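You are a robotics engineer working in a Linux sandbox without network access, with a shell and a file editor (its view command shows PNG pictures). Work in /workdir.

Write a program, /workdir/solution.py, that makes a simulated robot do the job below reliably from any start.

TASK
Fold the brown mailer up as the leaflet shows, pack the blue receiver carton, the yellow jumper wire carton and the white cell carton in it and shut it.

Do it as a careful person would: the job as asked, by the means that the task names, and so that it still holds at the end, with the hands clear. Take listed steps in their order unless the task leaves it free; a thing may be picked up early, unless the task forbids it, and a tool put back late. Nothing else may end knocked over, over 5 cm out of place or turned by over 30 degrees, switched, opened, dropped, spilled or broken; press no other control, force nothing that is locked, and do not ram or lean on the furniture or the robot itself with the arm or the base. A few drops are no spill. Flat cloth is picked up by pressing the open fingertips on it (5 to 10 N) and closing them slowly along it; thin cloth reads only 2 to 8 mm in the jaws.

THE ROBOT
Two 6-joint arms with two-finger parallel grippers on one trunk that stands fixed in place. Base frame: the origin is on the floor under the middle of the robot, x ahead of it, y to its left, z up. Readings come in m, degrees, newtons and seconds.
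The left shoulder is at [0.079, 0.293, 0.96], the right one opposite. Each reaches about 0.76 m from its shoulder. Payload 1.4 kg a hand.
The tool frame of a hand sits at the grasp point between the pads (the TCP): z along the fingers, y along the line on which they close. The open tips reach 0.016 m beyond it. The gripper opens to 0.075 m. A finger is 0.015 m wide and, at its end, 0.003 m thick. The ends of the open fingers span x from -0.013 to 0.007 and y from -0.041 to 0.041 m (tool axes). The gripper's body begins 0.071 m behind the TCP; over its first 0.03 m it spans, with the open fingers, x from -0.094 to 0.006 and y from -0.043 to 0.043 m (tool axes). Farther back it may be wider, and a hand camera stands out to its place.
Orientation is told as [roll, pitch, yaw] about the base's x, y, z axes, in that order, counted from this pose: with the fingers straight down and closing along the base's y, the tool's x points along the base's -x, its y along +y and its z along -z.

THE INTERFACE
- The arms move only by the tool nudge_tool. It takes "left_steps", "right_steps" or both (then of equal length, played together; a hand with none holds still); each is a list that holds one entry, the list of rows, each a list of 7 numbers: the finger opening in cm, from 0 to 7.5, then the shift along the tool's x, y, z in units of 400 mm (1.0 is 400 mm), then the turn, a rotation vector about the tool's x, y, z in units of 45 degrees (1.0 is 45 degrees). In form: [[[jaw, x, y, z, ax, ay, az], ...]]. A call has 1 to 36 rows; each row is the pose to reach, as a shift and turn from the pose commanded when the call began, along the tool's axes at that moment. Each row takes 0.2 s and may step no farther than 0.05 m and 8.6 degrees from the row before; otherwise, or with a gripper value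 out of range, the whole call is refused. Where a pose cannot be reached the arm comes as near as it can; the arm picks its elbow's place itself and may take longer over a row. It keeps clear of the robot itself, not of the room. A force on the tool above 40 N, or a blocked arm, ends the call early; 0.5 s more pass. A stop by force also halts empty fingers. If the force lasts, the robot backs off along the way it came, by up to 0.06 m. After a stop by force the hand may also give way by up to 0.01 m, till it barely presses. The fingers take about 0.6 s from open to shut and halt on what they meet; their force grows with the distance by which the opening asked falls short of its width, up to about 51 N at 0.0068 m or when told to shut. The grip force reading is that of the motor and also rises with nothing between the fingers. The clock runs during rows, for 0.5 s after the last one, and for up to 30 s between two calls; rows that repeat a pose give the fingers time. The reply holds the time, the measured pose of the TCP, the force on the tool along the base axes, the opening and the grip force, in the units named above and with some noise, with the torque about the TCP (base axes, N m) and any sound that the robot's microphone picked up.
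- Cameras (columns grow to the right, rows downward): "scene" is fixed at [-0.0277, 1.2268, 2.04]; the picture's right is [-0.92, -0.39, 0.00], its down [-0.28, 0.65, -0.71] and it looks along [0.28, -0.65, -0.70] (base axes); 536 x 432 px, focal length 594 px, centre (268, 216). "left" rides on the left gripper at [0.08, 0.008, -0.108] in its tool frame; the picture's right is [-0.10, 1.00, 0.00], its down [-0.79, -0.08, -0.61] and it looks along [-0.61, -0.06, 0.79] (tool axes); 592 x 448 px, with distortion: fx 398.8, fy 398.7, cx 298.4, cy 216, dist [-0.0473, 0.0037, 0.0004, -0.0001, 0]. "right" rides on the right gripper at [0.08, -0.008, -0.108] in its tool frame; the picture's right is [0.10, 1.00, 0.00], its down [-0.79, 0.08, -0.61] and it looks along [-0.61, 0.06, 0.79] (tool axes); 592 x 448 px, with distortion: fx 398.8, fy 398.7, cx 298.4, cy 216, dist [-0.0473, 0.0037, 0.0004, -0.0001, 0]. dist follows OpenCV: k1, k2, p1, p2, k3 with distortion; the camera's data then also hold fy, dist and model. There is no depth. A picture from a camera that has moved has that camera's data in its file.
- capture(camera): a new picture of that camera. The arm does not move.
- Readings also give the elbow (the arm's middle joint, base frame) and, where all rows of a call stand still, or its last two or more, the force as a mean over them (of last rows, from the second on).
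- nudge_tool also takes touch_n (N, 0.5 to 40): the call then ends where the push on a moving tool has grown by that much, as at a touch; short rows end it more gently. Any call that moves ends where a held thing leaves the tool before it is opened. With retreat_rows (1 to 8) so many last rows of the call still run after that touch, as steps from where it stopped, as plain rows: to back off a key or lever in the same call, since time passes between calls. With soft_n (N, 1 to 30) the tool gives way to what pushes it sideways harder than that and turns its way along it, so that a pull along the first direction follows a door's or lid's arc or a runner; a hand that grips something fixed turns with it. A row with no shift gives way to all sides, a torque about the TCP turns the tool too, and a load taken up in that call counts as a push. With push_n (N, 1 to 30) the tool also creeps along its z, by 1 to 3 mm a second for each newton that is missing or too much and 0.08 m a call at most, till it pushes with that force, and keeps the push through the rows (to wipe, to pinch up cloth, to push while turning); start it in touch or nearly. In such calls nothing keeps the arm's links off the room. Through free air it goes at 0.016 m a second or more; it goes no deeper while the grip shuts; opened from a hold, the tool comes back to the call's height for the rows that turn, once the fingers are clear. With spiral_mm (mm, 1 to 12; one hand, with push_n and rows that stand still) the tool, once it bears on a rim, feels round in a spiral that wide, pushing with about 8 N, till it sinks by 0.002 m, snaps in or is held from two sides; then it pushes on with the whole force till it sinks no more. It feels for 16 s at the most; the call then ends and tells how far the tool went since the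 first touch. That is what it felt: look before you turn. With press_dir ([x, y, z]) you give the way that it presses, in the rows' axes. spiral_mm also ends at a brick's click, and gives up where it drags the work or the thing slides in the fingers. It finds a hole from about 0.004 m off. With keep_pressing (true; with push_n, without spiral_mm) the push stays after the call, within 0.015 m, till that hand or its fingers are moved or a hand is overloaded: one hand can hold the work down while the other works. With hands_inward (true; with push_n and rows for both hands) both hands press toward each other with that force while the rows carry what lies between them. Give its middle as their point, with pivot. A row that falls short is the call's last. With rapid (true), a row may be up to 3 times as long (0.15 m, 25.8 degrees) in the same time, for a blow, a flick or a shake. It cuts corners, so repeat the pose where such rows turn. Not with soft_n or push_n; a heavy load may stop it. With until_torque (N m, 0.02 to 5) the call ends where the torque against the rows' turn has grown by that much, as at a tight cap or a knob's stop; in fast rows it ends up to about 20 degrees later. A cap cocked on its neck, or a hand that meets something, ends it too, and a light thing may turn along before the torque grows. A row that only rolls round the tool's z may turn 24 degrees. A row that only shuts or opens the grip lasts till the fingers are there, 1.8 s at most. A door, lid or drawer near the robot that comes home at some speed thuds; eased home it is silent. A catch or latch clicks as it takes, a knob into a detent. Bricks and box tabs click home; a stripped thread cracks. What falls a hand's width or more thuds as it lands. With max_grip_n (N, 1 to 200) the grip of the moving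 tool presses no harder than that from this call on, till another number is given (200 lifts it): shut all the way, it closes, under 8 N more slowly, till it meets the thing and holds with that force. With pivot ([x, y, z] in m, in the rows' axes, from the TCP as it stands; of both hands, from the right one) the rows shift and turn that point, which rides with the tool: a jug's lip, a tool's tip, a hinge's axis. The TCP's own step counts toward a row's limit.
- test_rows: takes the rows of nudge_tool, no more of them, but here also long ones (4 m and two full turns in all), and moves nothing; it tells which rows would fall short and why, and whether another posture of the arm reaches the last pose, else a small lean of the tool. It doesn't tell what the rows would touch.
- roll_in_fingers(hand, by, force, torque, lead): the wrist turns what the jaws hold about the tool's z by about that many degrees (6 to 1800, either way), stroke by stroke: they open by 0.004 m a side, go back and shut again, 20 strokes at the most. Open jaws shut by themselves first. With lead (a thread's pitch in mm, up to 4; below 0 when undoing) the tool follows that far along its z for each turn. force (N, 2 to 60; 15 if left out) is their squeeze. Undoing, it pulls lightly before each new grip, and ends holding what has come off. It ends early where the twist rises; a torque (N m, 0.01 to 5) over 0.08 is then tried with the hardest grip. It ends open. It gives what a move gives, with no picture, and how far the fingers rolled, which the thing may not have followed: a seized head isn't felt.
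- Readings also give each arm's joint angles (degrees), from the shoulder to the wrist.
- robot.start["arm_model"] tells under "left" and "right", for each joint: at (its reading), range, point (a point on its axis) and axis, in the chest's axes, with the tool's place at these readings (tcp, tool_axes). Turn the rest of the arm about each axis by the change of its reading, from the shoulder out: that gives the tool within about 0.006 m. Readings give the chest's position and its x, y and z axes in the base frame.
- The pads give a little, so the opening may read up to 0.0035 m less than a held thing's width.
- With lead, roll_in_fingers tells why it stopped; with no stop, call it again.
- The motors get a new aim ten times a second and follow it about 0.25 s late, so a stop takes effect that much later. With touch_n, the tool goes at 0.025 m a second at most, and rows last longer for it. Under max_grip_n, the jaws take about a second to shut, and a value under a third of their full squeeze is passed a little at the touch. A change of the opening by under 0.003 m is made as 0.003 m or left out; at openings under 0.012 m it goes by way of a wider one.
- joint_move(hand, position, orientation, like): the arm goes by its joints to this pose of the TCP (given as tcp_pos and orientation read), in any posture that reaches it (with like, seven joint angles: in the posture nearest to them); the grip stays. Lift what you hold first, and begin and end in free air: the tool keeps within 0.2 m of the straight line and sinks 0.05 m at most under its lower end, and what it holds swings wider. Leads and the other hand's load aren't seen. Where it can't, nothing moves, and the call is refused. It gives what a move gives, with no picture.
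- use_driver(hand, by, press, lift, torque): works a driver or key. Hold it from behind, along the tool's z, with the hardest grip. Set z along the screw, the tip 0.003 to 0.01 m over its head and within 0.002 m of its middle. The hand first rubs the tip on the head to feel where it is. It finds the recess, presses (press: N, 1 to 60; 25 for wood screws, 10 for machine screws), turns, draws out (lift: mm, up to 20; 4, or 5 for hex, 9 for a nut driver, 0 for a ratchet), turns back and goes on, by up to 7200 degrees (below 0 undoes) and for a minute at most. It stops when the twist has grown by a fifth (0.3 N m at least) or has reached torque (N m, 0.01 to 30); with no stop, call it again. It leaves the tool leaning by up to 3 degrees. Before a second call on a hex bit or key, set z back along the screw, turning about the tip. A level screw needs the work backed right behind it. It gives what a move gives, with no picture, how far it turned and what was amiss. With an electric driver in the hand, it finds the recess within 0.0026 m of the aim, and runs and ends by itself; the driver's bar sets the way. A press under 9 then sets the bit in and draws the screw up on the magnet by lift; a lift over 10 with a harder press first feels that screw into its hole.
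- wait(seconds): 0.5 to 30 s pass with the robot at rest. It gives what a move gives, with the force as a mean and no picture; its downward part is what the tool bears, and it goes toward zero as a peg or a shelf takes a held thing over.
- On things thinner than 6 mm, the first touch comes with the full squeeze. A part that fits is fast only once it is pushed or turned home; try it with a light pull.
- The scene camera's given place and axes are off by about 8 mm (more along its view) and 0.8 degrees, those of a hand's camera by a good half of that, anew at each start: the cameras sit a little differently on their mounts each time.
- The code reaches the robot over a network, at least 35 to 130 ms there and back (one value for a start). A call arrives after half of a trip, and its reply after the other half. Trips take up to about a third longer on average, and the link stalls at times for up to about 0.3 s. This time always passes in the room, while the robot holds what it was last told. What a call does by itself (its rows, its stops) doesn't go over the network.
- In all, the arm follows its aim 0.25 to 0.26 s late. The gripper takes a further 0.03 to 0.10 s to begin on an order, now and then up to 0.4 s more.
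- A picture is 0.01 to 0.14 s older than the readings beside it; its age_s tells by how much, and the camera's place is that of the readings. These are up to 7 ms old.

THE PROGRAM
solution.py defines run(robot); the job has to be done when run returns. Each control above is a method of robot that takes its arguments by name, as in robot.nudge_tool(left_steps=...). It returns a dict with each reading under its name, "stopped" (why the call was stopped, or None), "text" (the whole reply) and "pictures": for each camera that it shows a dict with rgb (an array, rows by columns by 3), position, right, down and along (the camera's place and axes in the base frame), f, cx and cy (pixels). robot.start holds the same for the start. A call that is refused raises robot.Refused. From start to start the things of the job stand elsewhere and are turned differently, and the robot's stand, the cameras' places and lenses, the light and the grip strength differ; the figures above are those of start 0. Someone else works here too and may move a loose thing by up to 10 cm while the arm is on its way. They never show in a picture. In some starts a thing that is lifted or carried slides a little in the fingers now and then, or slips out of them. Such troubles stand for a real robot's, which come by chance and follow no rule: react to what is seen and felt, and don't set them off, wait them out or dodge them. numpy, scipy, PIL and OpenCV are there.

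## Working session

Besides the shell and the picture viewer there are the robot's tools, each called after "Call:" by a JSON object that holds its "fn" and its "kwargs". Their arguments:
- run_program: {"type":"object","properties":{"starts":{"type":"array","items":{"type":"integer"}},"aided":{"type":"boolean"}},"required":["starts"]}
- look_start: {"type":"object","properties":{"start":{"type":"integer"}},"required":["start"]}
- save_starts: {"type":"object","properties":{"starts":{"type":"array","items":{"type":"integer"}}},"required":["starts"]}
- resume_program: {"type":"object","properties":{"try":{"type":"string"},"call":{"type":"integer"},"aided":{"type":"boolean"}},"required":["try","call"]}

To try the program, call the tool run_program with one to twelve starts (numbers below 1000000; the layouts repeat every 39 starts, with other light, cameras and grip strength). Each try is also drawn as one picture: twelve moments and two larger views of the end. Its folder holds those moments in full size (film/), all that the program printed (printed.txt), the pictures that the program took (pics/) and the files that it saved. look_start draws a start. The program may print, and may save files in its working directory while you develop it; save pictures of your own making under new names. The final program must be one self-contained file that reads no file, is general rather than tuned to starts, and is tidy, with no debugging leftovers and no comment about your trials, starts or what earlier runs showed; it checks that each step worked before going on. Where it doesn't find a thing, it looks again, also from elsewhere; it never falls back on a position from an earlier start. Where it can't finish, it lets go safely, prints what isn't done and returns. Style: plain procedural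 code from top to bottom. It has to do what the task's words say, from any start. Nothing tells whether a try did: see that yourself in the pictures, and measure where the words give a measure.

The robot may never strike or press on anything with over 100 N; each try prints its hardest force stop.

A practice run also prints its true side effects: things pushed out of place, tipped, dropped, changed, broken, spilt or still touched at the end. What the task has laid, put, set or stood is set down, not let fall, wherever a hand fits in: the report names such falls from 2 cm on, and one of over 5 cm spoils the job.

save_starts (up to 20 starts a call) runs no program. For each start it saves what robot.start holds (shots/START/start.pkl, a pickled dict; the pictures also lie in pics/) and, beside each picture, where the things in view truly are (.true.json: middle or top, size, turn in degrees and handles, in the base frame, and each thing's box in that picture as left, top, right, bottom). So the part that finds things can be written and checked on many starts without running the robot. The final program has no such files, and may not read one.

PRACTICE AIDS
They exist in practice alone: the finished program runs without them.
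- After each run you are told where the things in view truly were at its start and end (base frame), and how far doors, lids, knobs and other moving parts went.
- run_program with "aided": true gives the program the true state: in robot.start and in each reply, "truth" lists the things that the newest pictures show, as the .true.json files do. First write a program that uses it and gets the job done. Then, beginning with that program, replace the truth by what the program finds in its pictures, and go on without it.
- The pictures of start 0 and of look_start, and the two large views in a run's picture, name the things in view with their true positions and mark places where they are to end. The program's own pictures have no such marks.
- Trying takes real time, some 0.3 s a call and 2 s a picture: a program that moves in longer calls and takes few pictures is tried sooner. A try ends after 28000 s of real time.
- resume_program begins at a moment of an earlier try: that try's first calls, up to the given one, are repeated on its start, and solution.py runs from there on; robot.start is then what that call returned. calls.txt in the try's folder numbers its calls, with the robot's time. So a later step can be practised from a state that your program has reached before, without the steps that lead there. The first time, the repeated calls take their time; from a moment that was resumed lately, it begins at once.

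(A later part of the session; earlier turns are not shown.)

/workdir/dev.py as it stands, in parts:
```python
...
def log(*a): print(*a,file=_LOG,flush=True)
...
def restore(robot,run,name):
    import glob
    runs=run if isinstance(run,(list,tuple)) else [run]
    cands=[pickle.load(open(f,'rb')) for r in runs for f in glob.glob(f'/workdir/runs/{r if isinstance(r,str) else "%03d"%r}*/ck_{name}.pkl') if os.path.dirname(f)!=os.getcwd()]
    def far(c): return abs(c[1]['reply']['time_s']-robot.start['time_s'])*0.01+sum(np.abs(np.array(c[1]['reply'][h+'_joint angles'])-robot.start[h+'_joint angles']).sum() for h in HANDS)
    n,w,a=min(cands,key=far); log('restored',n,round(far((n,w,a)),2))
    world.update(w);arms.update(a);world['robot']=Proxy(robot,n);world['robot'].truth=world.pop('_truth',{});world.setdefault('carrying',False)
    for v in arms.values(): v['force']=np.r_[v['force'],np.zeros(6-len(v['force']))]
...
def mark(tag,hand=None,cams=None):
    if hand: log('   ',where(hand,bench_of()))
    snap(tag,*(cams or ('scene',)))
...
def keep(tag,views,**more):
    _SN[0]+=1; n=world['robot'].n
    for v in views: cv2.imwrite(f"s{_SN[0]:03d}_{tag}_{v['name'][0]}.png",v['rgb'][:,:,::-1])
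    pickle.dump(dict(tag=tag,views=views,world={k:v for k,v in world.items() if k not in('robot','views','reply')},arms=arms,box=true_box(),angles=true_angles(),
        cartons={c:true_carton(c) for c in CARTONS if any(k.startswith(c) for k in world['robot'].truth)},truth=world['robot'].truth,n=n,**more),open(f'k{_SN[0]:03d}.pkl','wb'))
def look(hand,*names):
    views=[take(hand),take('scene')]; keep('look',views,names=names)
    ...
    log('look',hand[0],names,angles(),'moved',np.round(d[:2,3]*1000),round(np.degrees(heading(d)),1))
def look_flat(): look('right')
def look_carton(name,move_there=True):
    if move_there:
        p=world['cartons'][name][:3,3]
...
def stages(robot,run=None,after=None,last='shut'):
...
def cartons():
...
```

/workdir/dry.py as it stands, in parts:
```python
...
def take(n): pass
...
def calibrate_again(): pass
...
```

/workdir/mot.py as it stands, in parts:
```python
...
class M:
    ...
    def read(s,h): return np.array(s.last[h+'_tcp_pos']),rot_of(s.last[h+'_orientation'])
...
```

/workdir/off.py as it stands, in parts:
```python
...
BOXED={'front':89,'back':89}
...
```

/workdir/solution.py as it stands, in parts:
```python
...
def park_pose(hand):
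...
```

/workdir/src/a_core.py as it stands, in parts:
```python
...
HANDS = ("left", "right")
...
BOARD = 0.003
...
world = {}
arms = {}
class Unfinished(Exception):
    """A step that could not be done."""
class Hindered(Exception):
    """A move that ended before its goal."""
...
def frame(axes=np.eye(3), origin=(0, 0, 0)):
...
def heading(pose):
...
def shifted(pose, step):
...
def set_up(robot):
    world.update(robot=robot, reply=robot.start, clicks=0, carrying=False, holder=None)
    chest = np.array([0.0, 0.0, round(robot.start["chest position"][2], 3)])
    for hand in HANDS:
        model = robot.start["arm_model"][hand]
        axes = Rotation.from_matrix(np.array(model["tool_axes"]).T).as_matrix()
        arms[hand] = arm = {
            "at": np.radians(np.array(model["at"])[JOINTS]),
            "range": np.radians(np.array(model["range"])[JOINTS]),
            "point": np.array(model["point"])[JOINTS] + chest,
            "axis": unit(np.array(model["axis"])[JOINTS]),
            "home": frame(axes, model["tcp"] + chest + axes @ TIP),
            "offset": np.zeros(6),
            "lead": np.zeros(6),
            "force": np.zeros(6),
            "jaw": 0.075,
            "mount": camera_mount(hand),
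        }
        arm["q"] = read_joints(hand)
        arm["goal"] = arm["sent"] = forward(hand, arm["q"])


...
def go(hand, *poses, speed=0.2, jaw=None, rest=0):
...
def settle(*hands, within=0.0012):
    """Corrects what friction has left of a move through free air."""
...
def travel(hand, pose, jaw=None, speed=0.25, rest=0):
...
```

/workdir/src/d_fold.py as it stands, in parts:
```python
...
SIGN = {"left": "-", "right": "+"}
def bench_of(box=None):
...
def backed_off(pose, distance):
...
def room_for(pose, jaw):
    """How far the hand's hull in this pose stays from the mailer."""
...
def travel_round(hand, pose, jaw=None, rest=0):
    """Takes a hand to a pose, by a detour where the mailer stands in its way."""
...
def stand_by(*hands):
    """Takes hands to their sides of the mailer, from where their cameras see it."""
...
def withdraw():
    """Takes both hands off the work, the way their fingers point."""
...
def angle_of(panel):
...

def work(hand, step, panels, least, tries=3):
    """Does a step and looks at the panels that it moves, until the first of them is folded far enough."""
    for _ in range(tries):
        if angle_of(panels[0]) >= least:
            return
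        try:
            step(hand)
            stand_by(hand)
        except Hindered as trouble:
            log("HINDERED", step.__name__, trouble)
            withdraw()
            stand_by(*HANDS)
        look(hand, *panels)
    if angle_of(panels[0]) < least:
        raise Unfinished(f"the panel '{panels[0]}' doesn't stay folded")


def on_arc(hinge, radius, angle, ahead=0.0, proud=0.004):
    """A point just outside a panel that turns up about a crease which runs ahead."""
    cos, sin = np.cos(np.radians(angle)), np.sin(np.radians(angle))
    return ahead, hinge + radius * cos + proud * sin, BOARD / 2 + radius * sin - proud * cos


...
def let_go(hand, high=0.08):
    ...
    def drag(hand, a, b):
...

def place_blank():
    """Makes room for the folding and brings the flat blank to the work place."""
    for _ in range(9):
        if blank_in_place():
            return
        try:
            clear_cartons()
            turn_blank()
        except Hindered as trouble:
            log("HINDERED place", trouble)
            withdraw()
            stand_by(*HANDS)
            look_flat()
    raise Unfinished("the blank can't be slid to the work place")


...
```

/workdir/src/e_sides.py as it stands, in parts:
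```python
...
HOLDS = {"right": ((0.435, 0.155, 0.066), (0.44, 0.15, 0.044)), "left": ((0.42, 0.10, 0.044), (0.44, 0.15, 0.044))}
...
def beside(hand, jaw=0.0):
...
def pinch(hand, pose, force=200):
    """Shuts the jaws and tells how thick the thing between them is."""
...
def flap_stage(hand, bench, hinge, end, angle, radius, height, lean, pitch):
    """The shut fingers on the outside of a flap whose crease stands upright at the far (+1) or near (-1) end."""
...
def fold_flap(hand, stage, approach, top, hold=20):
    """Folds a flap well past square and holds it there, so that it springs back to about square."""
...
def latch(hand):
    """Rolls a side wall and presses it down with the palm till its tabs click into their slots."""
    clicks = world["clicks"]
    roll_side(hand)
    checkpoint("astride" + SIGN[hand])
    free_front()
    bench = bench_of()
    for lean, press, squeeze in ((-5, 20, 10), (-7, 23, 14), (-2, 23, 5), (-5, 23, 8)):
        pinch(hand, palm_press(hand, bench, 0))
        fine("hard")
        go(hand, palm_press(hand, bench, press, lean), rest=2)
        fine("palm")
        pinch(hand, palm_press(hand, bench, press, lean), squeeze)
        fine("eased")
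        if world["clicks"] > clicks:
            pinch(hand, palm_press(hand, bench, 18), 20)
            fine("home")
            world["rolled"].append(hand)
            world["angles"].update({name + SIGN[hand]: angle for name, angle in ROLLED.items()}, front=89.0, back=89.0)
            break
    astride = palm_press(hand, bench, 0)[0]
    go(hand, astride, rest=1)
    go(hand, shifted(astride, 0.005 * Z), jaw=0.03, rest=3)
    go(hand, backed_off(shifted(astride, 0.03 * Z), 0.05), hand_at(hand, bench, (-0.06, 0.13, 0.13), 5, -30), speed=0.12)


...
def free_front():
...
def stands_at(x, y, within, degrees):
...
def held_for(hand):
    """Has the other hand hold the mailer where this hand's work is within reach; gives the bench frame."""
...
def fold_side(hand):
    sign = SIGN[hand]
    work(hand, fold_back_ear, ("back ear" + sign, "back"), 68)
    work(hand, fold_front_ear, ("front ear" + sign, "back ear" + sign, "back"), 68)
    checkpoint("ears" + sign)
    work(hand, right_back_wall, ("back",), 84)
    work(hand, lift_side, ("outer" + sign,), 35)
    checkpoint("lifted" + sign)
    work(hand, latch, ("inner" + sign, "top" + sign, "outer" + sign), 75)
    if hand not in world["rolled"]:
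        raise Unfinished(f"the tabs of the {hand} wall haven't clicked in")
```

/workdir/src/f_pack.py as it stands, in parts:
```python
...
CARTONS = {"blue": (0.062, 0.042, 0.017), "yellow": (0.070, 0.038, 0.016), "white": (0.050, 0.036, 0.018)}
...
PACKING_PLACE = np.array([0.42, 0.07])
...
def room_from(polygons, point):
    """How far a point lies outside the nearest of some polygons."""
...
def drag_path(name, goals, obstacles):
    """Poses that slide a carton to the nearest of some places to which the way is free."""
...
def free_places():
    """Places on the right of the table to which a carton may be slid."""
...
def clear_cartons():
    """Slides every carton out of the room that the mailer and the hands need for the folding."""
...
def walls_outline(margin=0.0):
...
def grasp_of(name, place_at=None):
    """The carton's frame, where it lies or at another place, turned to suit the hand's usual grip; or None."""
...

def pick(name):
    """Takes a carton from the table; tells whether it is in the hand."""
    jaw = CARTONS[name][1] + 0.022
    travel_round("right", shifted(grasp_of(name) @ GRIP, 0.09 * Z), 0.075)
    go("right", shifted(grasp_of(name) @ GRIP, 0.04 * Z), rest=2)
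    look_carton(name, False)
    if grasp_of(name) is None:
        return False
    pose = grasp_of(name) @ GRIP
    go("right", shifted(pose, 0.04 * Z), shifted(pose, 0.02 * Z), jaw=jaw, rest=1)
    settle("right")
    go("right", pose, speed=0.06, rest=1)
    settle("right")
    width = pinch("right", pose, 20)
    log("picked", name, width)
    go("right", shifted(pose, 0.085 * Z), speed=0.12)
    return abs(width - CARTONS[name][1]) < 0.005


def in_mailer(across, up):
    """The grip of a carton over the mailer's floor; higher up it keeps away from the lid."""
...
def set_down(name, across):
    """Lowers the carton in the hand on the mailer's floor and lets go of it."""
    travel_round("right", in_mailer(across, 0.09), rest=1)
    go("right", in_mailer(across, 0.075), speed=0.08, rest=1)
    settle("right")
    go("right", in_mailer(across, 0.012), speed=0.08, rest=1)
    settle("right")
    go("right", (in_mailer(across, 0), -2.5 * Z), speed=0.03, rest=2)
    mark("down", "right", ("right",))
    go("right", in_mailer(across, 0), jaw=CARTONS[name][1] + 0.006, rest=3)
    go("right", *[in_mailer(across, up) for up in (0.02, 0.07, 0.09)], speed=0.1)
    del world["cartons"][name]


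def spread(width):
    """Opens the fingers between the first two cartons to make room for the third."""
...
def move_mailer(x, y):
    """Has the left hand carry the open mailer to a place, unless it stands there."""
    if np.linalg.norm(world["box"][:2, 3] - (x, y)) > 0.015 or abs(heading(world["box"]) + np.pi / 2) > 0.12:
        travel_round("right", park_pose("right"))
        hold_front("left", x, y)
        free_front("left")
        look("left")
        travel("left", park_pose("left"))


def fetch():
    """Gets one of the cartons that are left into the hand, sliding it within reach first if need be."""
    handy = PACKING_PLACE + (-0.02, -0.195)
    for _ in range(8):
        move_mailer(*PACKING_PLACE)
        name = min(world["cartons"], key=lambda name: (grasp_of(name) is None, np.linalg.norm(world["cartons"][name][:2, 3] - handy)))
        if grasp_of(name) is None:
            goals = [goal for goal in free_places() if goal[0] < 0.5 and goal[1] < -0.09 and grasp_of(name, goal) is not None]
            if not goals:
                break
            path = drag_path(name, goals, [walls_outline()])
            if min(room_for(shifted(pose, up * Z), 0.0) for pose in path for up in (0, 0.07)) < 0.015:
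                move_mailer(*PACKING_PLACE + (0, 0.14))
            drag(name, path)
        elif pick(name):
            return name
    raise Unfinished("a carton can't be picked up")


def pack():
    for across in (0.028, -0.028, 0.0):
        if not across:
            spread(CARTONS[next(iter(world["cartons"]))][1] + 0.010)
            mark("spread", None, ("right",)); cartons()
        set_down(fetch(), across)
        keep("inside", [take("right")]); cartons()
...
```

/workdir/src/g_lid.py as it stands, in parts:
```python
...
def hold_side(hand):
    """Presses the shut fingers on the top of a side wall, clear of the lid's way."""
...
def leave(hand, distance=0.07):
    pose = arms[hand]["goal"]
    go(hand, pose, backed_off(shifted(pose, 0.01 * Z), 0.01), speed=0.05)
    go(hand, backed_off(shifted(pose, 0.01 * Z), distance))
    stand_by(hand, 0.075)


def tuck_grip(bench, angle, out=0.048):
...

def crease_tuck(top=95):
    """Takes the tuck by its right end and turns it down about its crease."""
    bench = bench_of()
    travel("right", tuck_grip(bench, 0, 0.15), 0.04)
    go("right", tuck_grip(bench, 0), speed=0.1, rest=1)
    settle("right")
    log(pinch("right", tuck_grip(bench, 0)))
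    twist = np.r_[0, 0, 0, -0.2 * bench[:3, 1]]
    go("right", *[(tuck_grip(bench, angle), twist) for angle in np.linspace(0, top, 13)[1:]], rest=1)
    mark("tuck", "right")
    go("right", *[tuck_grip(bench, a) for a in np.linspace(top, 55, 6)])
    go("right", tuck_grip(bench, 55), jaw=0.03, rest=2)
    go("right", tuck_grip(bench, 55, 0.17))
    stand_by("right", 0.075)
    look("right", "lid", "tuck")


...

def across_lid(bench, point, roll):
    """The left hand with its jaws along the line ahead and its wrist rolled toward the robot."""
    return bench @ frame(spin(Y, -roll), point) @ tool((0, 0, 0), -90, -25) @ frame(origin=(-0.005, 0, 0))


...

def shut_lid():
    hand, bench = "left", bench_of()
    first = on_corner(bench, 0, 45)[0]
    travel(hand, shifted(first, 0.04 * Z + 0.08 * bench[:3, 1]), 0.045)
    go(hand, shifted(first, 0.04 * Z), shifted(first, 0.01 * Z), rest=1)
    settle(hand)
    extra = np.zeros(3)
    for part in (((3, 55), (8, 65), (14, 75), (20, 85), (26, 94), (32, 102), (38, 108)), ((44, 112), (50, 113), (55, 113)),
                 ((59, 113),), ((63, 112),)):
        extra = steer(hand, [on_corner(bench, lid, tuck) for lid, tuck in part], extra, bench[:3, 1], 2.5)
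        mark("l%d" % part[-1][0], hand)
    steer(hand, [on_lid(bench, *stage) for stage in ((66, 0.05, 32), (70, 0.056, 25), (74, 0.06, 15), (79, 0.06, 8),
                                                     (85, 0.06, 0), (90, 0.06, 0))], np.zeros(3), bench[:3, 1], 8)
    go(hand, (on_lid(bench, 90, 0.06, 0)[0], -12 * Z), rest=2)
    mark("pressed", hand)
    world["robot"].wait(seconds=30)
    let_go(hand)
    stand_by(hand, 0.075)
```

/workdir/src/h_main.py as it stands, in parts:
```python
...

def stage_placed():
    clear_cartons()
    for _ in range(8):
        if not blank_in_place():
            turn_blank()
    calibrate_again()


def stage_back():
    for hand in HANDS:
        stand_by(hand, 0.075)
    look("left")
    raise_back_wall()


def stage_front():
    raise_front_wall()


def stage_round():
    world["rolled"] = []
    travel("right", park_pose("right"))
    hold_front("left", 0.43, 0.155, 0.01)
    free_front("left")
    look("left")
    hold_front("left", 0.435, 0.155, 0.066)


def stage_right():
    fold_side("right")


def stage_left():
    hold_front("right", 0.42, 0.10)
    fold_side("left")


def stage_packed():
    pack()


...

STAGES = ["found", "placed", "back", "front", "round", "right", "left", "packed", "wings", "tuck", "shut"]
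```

```bash
cd /workdir && python3 - <<'E'
import re
def sub(f,a,b,n=1):
    s=open(f).read(); assert a in s,(f,a); open(f,'w').write(s.replace(a,b) if n==0 else s.replace(a,b,n))
def cut(f,a,b):
    s=open(f).read(); i=s.index(a); j=s.index(b,i) if b else len(s); open(f,'w').write(s[:i]+s[j:]); return s[i:j]
d='src/d_fold.py'; e='src/e_sides.py'; p='src/f_pack.py'; g='src/g_lid.py'; h='src/h_main.py'
cut(d,'def work(','def on_arc')
sub(d,'def on_arc','''def work(hand, step, panels, least=0, done=None):
    """Does a step and looks at the panels that it moves, until the first of them is folded far enough."""
    done = done or (lambda: angle_of(panels[0]) >= least)
    for _ in range(3):
        if done():
            return
        try:
            step(hand)
            stand_by(hand)
        except Hindered as trouble:
            log("HINDERED", step.__name__, trouble)
            withdraw()
            stand_by(*HANDS)
        look(hand, *panels)
        if not done(): log("AGAIN", step.__name__)
    if not done():
        raise Unfinished(f"the mailer's panel '{panels[0]}' doesn't stay folded")


def on_arc''')
sub(e,'''"outer" + sign), 75)
    if hand not in world["rolled"]:
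        raise Unfinished(f"the tabs of the {hand} wall haven't clicked in")
''','''"outer" + sign), done=lambda: hand in world["rolled"])
''')
sub(d,'''def place_blank():''','''def place_blank():''')
sub('src/a_core.py','carrying=False, holder=None','carrying=None, holder=None, rolled=[]')
# ---- packing
sub(p,'''    width = pinch("right", pose, 20)
    log("picked", name, width)
    go("right", shifted(pose, 0.085 * Z), speed=0.12)
    return abs(width - CARTONS[name][1]) < 0.005
''','''    world["carrying"] = name
    log("picked", name, pinch("right", pose, 20))
    check_grip()
    go("right", shifted(pose, 0.085 * Z), speed=0.12)
    check_grip()
''')
sub(p,'''    """Takes a carton from the table; tells whether it is in the hand."""''','''    """Takes a carton from the table, unless a close look shows that it lies badly for that."""''')
sub(p,'''    if grasp_of(name) is None:
        return False
''','''    if grasp_of(name) is None:
        go("right", shifted(arms["right"]["goal"], 0.05 * Z))
        return
''')
sub(p,'def pick(name):','''def in_hand():
    return bool(world["carrying"]) and abs(world["reply"]["right_grip_width"] - CARTONS[world["carrying"]][1]) < 0.006


def check_grip():
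    if not in_hand():
        raise Hindered("the carton isn't in the hand")


def pick(name):''')
sub(p,'''    go("right", in_mailer(across, 0.075), speed=0.08, rest=1)
''','''    check_grip()
    go("right", in_mailer(across, 0.075), speed=0.08, rest=1)
''')
sub(p,'''    mark("down", "right", ("right",))
''','''    mark("down", "right", ("right",))
    world["carrying"] = None
''')
sub(p,'''    del world["cartons"][name]
''','''    world["cartons"][name] = bench_of() @ frame(origin=(0, across, BOARD))
''')
sub(p,'''    if np.linalg.norm(world["box"][:2, 3] - (x, y)) > 0.015 or abs(heading(world["box"]) + np.pi / 2) > 0.12:
''','''    if not stands_at(x, y, 0.015, 7):
''')
sub(p,'''        free_front("left")
        look("left")
        travel("left", park_pose("left"))''','''        free_front()
        look("left")
    travel("left", park_pose("left"))''')
cut(p,'def fetch',None)
open(p,'a').write('''def fetch():
    """Gets one of the cartons that are left into the hand, or slides it to where that can be done."""
    handy = PACKING_PLACE + (-0.02, -0.195)
    name = min(world["cartons"], key=lambda name: (grasp_of(name) is None, np.linalg.norm(world["cartons"][name][:2, 3] - handy)))
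    if grasp_of(name) is not None:
        return pick(name)
    goals = [goal for goal in free_places() if goal[0] < 0.5 and goal[1] < -0.09 and grasp_of(name, goal) is not None]
    if not goals:
        raise Unfinished(f"there is no place at which the {name} carton can be picked up")
    path = drag_path(name, goals, [walls_outline()])
    if min(room_for(shifted(pose, up * Z), 0.0) for pose in path for up in (0, 0.07)) < 0.015:
        move_mailer(*PACKING_PLACE + (0, 0.14))
    drag(name, path)


def note_packed(name):
    """Strikes a carton off the list if it lies within the mailer's walls."""
    if room_from([walls_outline()], world["cartons"][name][:2, 3]) < -0.012:
        del world["cartons"][name]


def pack():
    """Lays two cartons side by side on the mailer's floor, pushes them apart and lays the third between them."""
    for _ in range(16):
        left = len(world["cartons"])
        if not left:
            return travel_round("right", park_pose("right"), 0.075)
        try:
            if not world["carrying"]:
                move_mailer(*PACKING_PLACE)
                if left == 1 and not world.get("spread"):
                    spread(CARTONS[next(iter(world["cartons"]))][1] + 0.010)
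                    world["spread"] = True
                    mark("spread", None, ("right",)); cartons()
                fetch()
            name = world["carrying"]
            if name:
                set_down(name, (0.0, -0.028, 0.028)[left - 1])
                look_carton(name, False); cartons()
                note_packed(name)
        except Hindered as trouble:
            log("HINDERED pack", trouble)
            name, world["carrying"] = world["carrying"], world["carrying"] if in_hand() else None
            withdraw()
            stand_by("left")
            look("left")
            if name and not world["carrying"]:
                look_carton(name)
                note_packed(name)
    raise Unfinished("not packed: " + ", ".join(f"the {name} carton" for name in world["cartons"]))
''')
# ---- lid
sub(g,'''    go(hand, backed_off(shifted(pose, 0.01 * Z), distance))
    stand_by(hand, 0.075)''','''    go(hand, backed_off(shifted(pose, 0.01 * Z), distance))
    stand_by(hand)''')
cut(g,'def crease_tuck','def across_lid')
sub(g,'def across_lid','''def crease_tuck(hand):
    """Takes the tuck by its right end and turns it down about its crease."""
    if not stands_at(*HOLDS[hand][1][:2], 0.02, 8):
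        held_for(hand)
    free_front()
    look("left")
    hold_side("left")
    stand_by(hand)
    look(hand)
    bench, begin = bench_of(), angle_of("tuck")
    travel(hand, tuck_grip(bench, begin, 0.15), 0.04)
    go(hand, tuck_grip(bench, begin), speed=0.1, rest=1)
    settle(hand)
    log(pinch(hand, tuck_grip(bench, begin)))
    twist = np.r_[0, 0, 0, -0.2 * bench[:3, 1]]
    go(hand, *[(tuck_grip(bench, angle), twist) for angle in np.linspace(begin, 95, 13)[1:]], rest=1)
    mark("tuck", hand)
    go(hand, *[tuck_grip(bench, angle) for angle in np.linspace(95, 55, 6)])
    go(hand, tuck_grip(bench, 55), jaw=0.03, rest=2)
    go(hand, tuck_grip(bench, 55, 0.17))
    world["angles"]["tuck"] = 48.0
    stand_by(hand)
    leave("left")


def fold_wing(hand):
    def stage(angle):
        pose, way, jaw = flap_stage(hand, bench, 0.0793, 1, angle, 0.043, 0.12, 52,
                                    np.interp(angle, (0, 50, 130, 160), (-13, -20, -40, -50)))
        return shifted(pose, 0.002 * bench[:3, 0]), way, jaw

    bench = held_for(hand)
    beside(hand)
    fold_flap(hand, stage, [backed_off(stage(-35)[0], 0.07), stage(-35)[0]], 168 if hand == "right" else 162)
    world["angles"]["wing" + SIGN[hand]] = 93.0


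def across_lid''')
sub(g,'''def shut_lid():
    hand, bench = "left", bench_of()
''','''def shut_lid(hand):
    """Brings the lid down with one finger while the other bends the tuck in behind the front wall."""
    hold_side("right")
    stand_by(hand)
    look(hand)
    bench = bench_of()
''')
sub(g,'''    let_go(hand)
    stand_by(hand, 0.075)
''','''    let_go(hand)
    world["angles"].update(lid=90.0, tuck=90.0)
    stand_by(hand)
    leave("right")
''')
cut(h,'def stage_placed','STAGES')
sub(h,'STAGES','''def stage_placed():
    clear_cartons()
    place_blank()
    calibrate_again()


def stage_back():
    stand_by(*HANDS)
    look_flat()
    work("left", raise_back_wall, ("back",), 70)


def stage_front():
    work("right", raise_front_wall, ("front", "back"), 72)


def stage_right():
    fold_side("right")


def stage_left():
    fold_side("left")


def stage_packed():
    pack()


def stage_wings():
    stand_by("left")
    look("left")
    for hand in ("right", "left"):
        work(hand, fold_wing, ("wing" + SIGN[hand], "lid"), 83)


def stage_tuck():
    work("right", crease_tuck, ("tuck", "lid"), 35)


def stage_shut():
    work("left", shut_lid, ("lid", "tuck"), 84)
    for hand in HANDS:
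        travel(hand, park_pose(hand))


STAGES''')
sub(h,'"front", "round", "right"','"front", "right"')
sub('dev.py',"def look_flat(): look('right')","def look_flat(): keep('flat',[take('left')]); look('right')")
sub('dev.py',"world.setdefault('carrying',False)","[world.setdefault(k,v) for k,v in dict(carrying=None,holder=None,rolled=[]).items()]")
E
cat > e.py <<'E'
def run(robot): stages(robot)
E
python3 build.py && python3 -m pyflakes solution.py 2>&1 | head; cat dry.py
```

```text
python3.13: No module named pyflakes
# kinematic dry run: margins of commanded poses per stage/function
exec(open('off.py').read())
import inspect,sys
exec(open('dev.py').read().replace("_LOG=open('log.txt','a')","_LOG=open('/dev/null','a')"))
move=_move
REC={}
class Fake:
    Refused=RuntimeError; n=0; truth={}
    def wait(s,**k): pass
def setreply():
    r=world['reply']=dict(world['reply'])
    for h in HANDS:
        q=arms[h]['q']-arms[h]['offset']; P=forward(h,q); r[h+'_tcp_pos']=place(P,-TIP); r[h+'_orientation']=Rotation.from_matrix(P[:3,:3]@DOWN).as_euler('xyz',degrees=True)
        a=np.zeros(7); a[JOINTS]=np.degrees(q); r[h+'_joint angles']=a; r[h+'_grip_width']=max(arms[h]['jaw'],0.0025)
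    r['stopped']=None; r['text']=''
CQ={}
def play(aims,**o):
    names=[f.function for f in inspect.stack()][1:]
    names=[n for n in names if n not in('send','move','go','travel','swing','steer','settle','pinch','<module>','dry','<listcomp>','travel_round')][::-1]
    key='/'.join(names[:1]+names[1:][-2:]).replace('stage_','')
    R=REC.setdefault(key,{'J':(99,''),'x':(9,''),'A':(9,''),'z':(99,'')})
    n=min(36,len(next(iter(aims.values()))))
    for k in range(n):
        for h,rows in aims.items():
            pose,jaw=rows[k]; q,miss=inverse(h,pose,CQ.get(h,arms[h]['q'])); CQ[h]=q; arms[h]['sent'],arms[h]['jaw']=pose,jaw
            m=np.degrees(np.minimum(q-arms[h]['range'][:,0],arms[h]['range'][:,1]-q)); R['J']=min(R['J'],(round(m.min()),h[0]+'J%d'%(m.argmin()+1)))
            P=place(pose,np.vstack([GRIPPER_BODY,GRIPPER_CAMERA])); 
            d=np.hypot(np.maximum(P[:,0]-0.155,0),np.maximum(P[:,2]-0.87,0))+np.minimum(np.maximum(P[:,0]-0.155,P[:,2]-0.87),0); R['x']=min(R['x'],(round(d.min(),3),h[0]))
        if k%3==0 or k==n-1:
            c=clearance(*[v for h in HANDS for v in (CQ.get(h,arms[h]['q']),arms[h]['jaw'])]); R['A']=min(R['A'],(round(c[0],3),c[1]+'/'+c[2]))
    if 'latch' in names: world['clicks']+=1
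    setreply(); return ''
def adopt_pose(h): return forward(h,read_joints(h))
def mark(*a): pass
def fine(*a): pass
def checkpoint(*a): pass
def keep(*a,**k): pass
def cartons(): pass
def take(n): pass
def look(*a,**k): world['angles']=dict(BOXED) if len(world['rolled'])==2 else {}
def look_carton(*a,**k): pass
def look_flat(): pass
def calibrate_again(): pass
def dry(stages_,x=0.43,lim=(10,0.03,0.04),prep=None):
    begin(2); world['robot']=Fake(); REC.clear(); CQ.clear()
    world.update(box=flat_frame(x,0.13,0),place=np.array([x,0.13]),angles={},rolled=[],near=0.2,far=0.7,right=-0.15)
    world['cartons']={n:flat_frame(a,-0.14,0.3) for n,a in zip(CARTONS,(0.36,0.45,0.54))}
    for h in HANDS: travel(h,park_pose(h))
    if prep: prep()
    REC.clear()
    for s in stages_: globals()['stage_'+s]()
    for k,R in REC.items():
        t=[f"{a}={R[a][0]} {R[a][1]}" for a,l in zip('JxA',lim) if R[a][0]<l]
        if t: print(k,' | '.join(t))
_pinch=pinch
def pinch(h,p,f=200):
    _pinch(h,p,f)
    return 0.0025 if inspect.stack()[1].function!='pick' else CARTONS[inspect.stack()[1].frame.f_locals['name']][1]
if __name__=='__main__': dry(STAGES[2:],float(sys.argv[1]))
```

```bash
cd /workdir && python3 - <<'E'
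s=open('dry.py').read()
s=s.replace("def look(*a,**k): world['angles']=dict(BOXED) if len(world['rolled'])==2 else {}","def look(*a,**k): pass")
s=s.replace("r[h+'_grip_width']=max(arms[h]['jaw'],0.0025)","r[h+'_grip_width']=CARTONS[world['carrying']][1] if h=='right' and world['carrying'] else max(arms[h]['jaw'],0.0025)")
s=s.replace("'travel_round')","'travel_round','work')").replace("_LOG=open('/dev/null','a')","_LOG=open('/tmp/dry.log','w')")
open('dry.py','w').write(s)
E
time python3 dry.py 0.43; cat /tmp/dry.log | head -30
```

```text
back/raise_back_wall J=7 lJ4
front/raise_front_wall J=3 lJ4 | A=0.038 m5/body
tuck/crease_tuck J=9 rJ4
picked blue 0.042
way right [0.     0.0257]
picked yellow 0.038
way right [0.01   0.0357]
way right [0.     0.02   0.     0.0281]
picked white 0.036
way right [0.     0.0328]
way right [0.0111 0.0328]
0.0025
real	0m22.133s
user	0m21.884s
sys	0m0.178s
```

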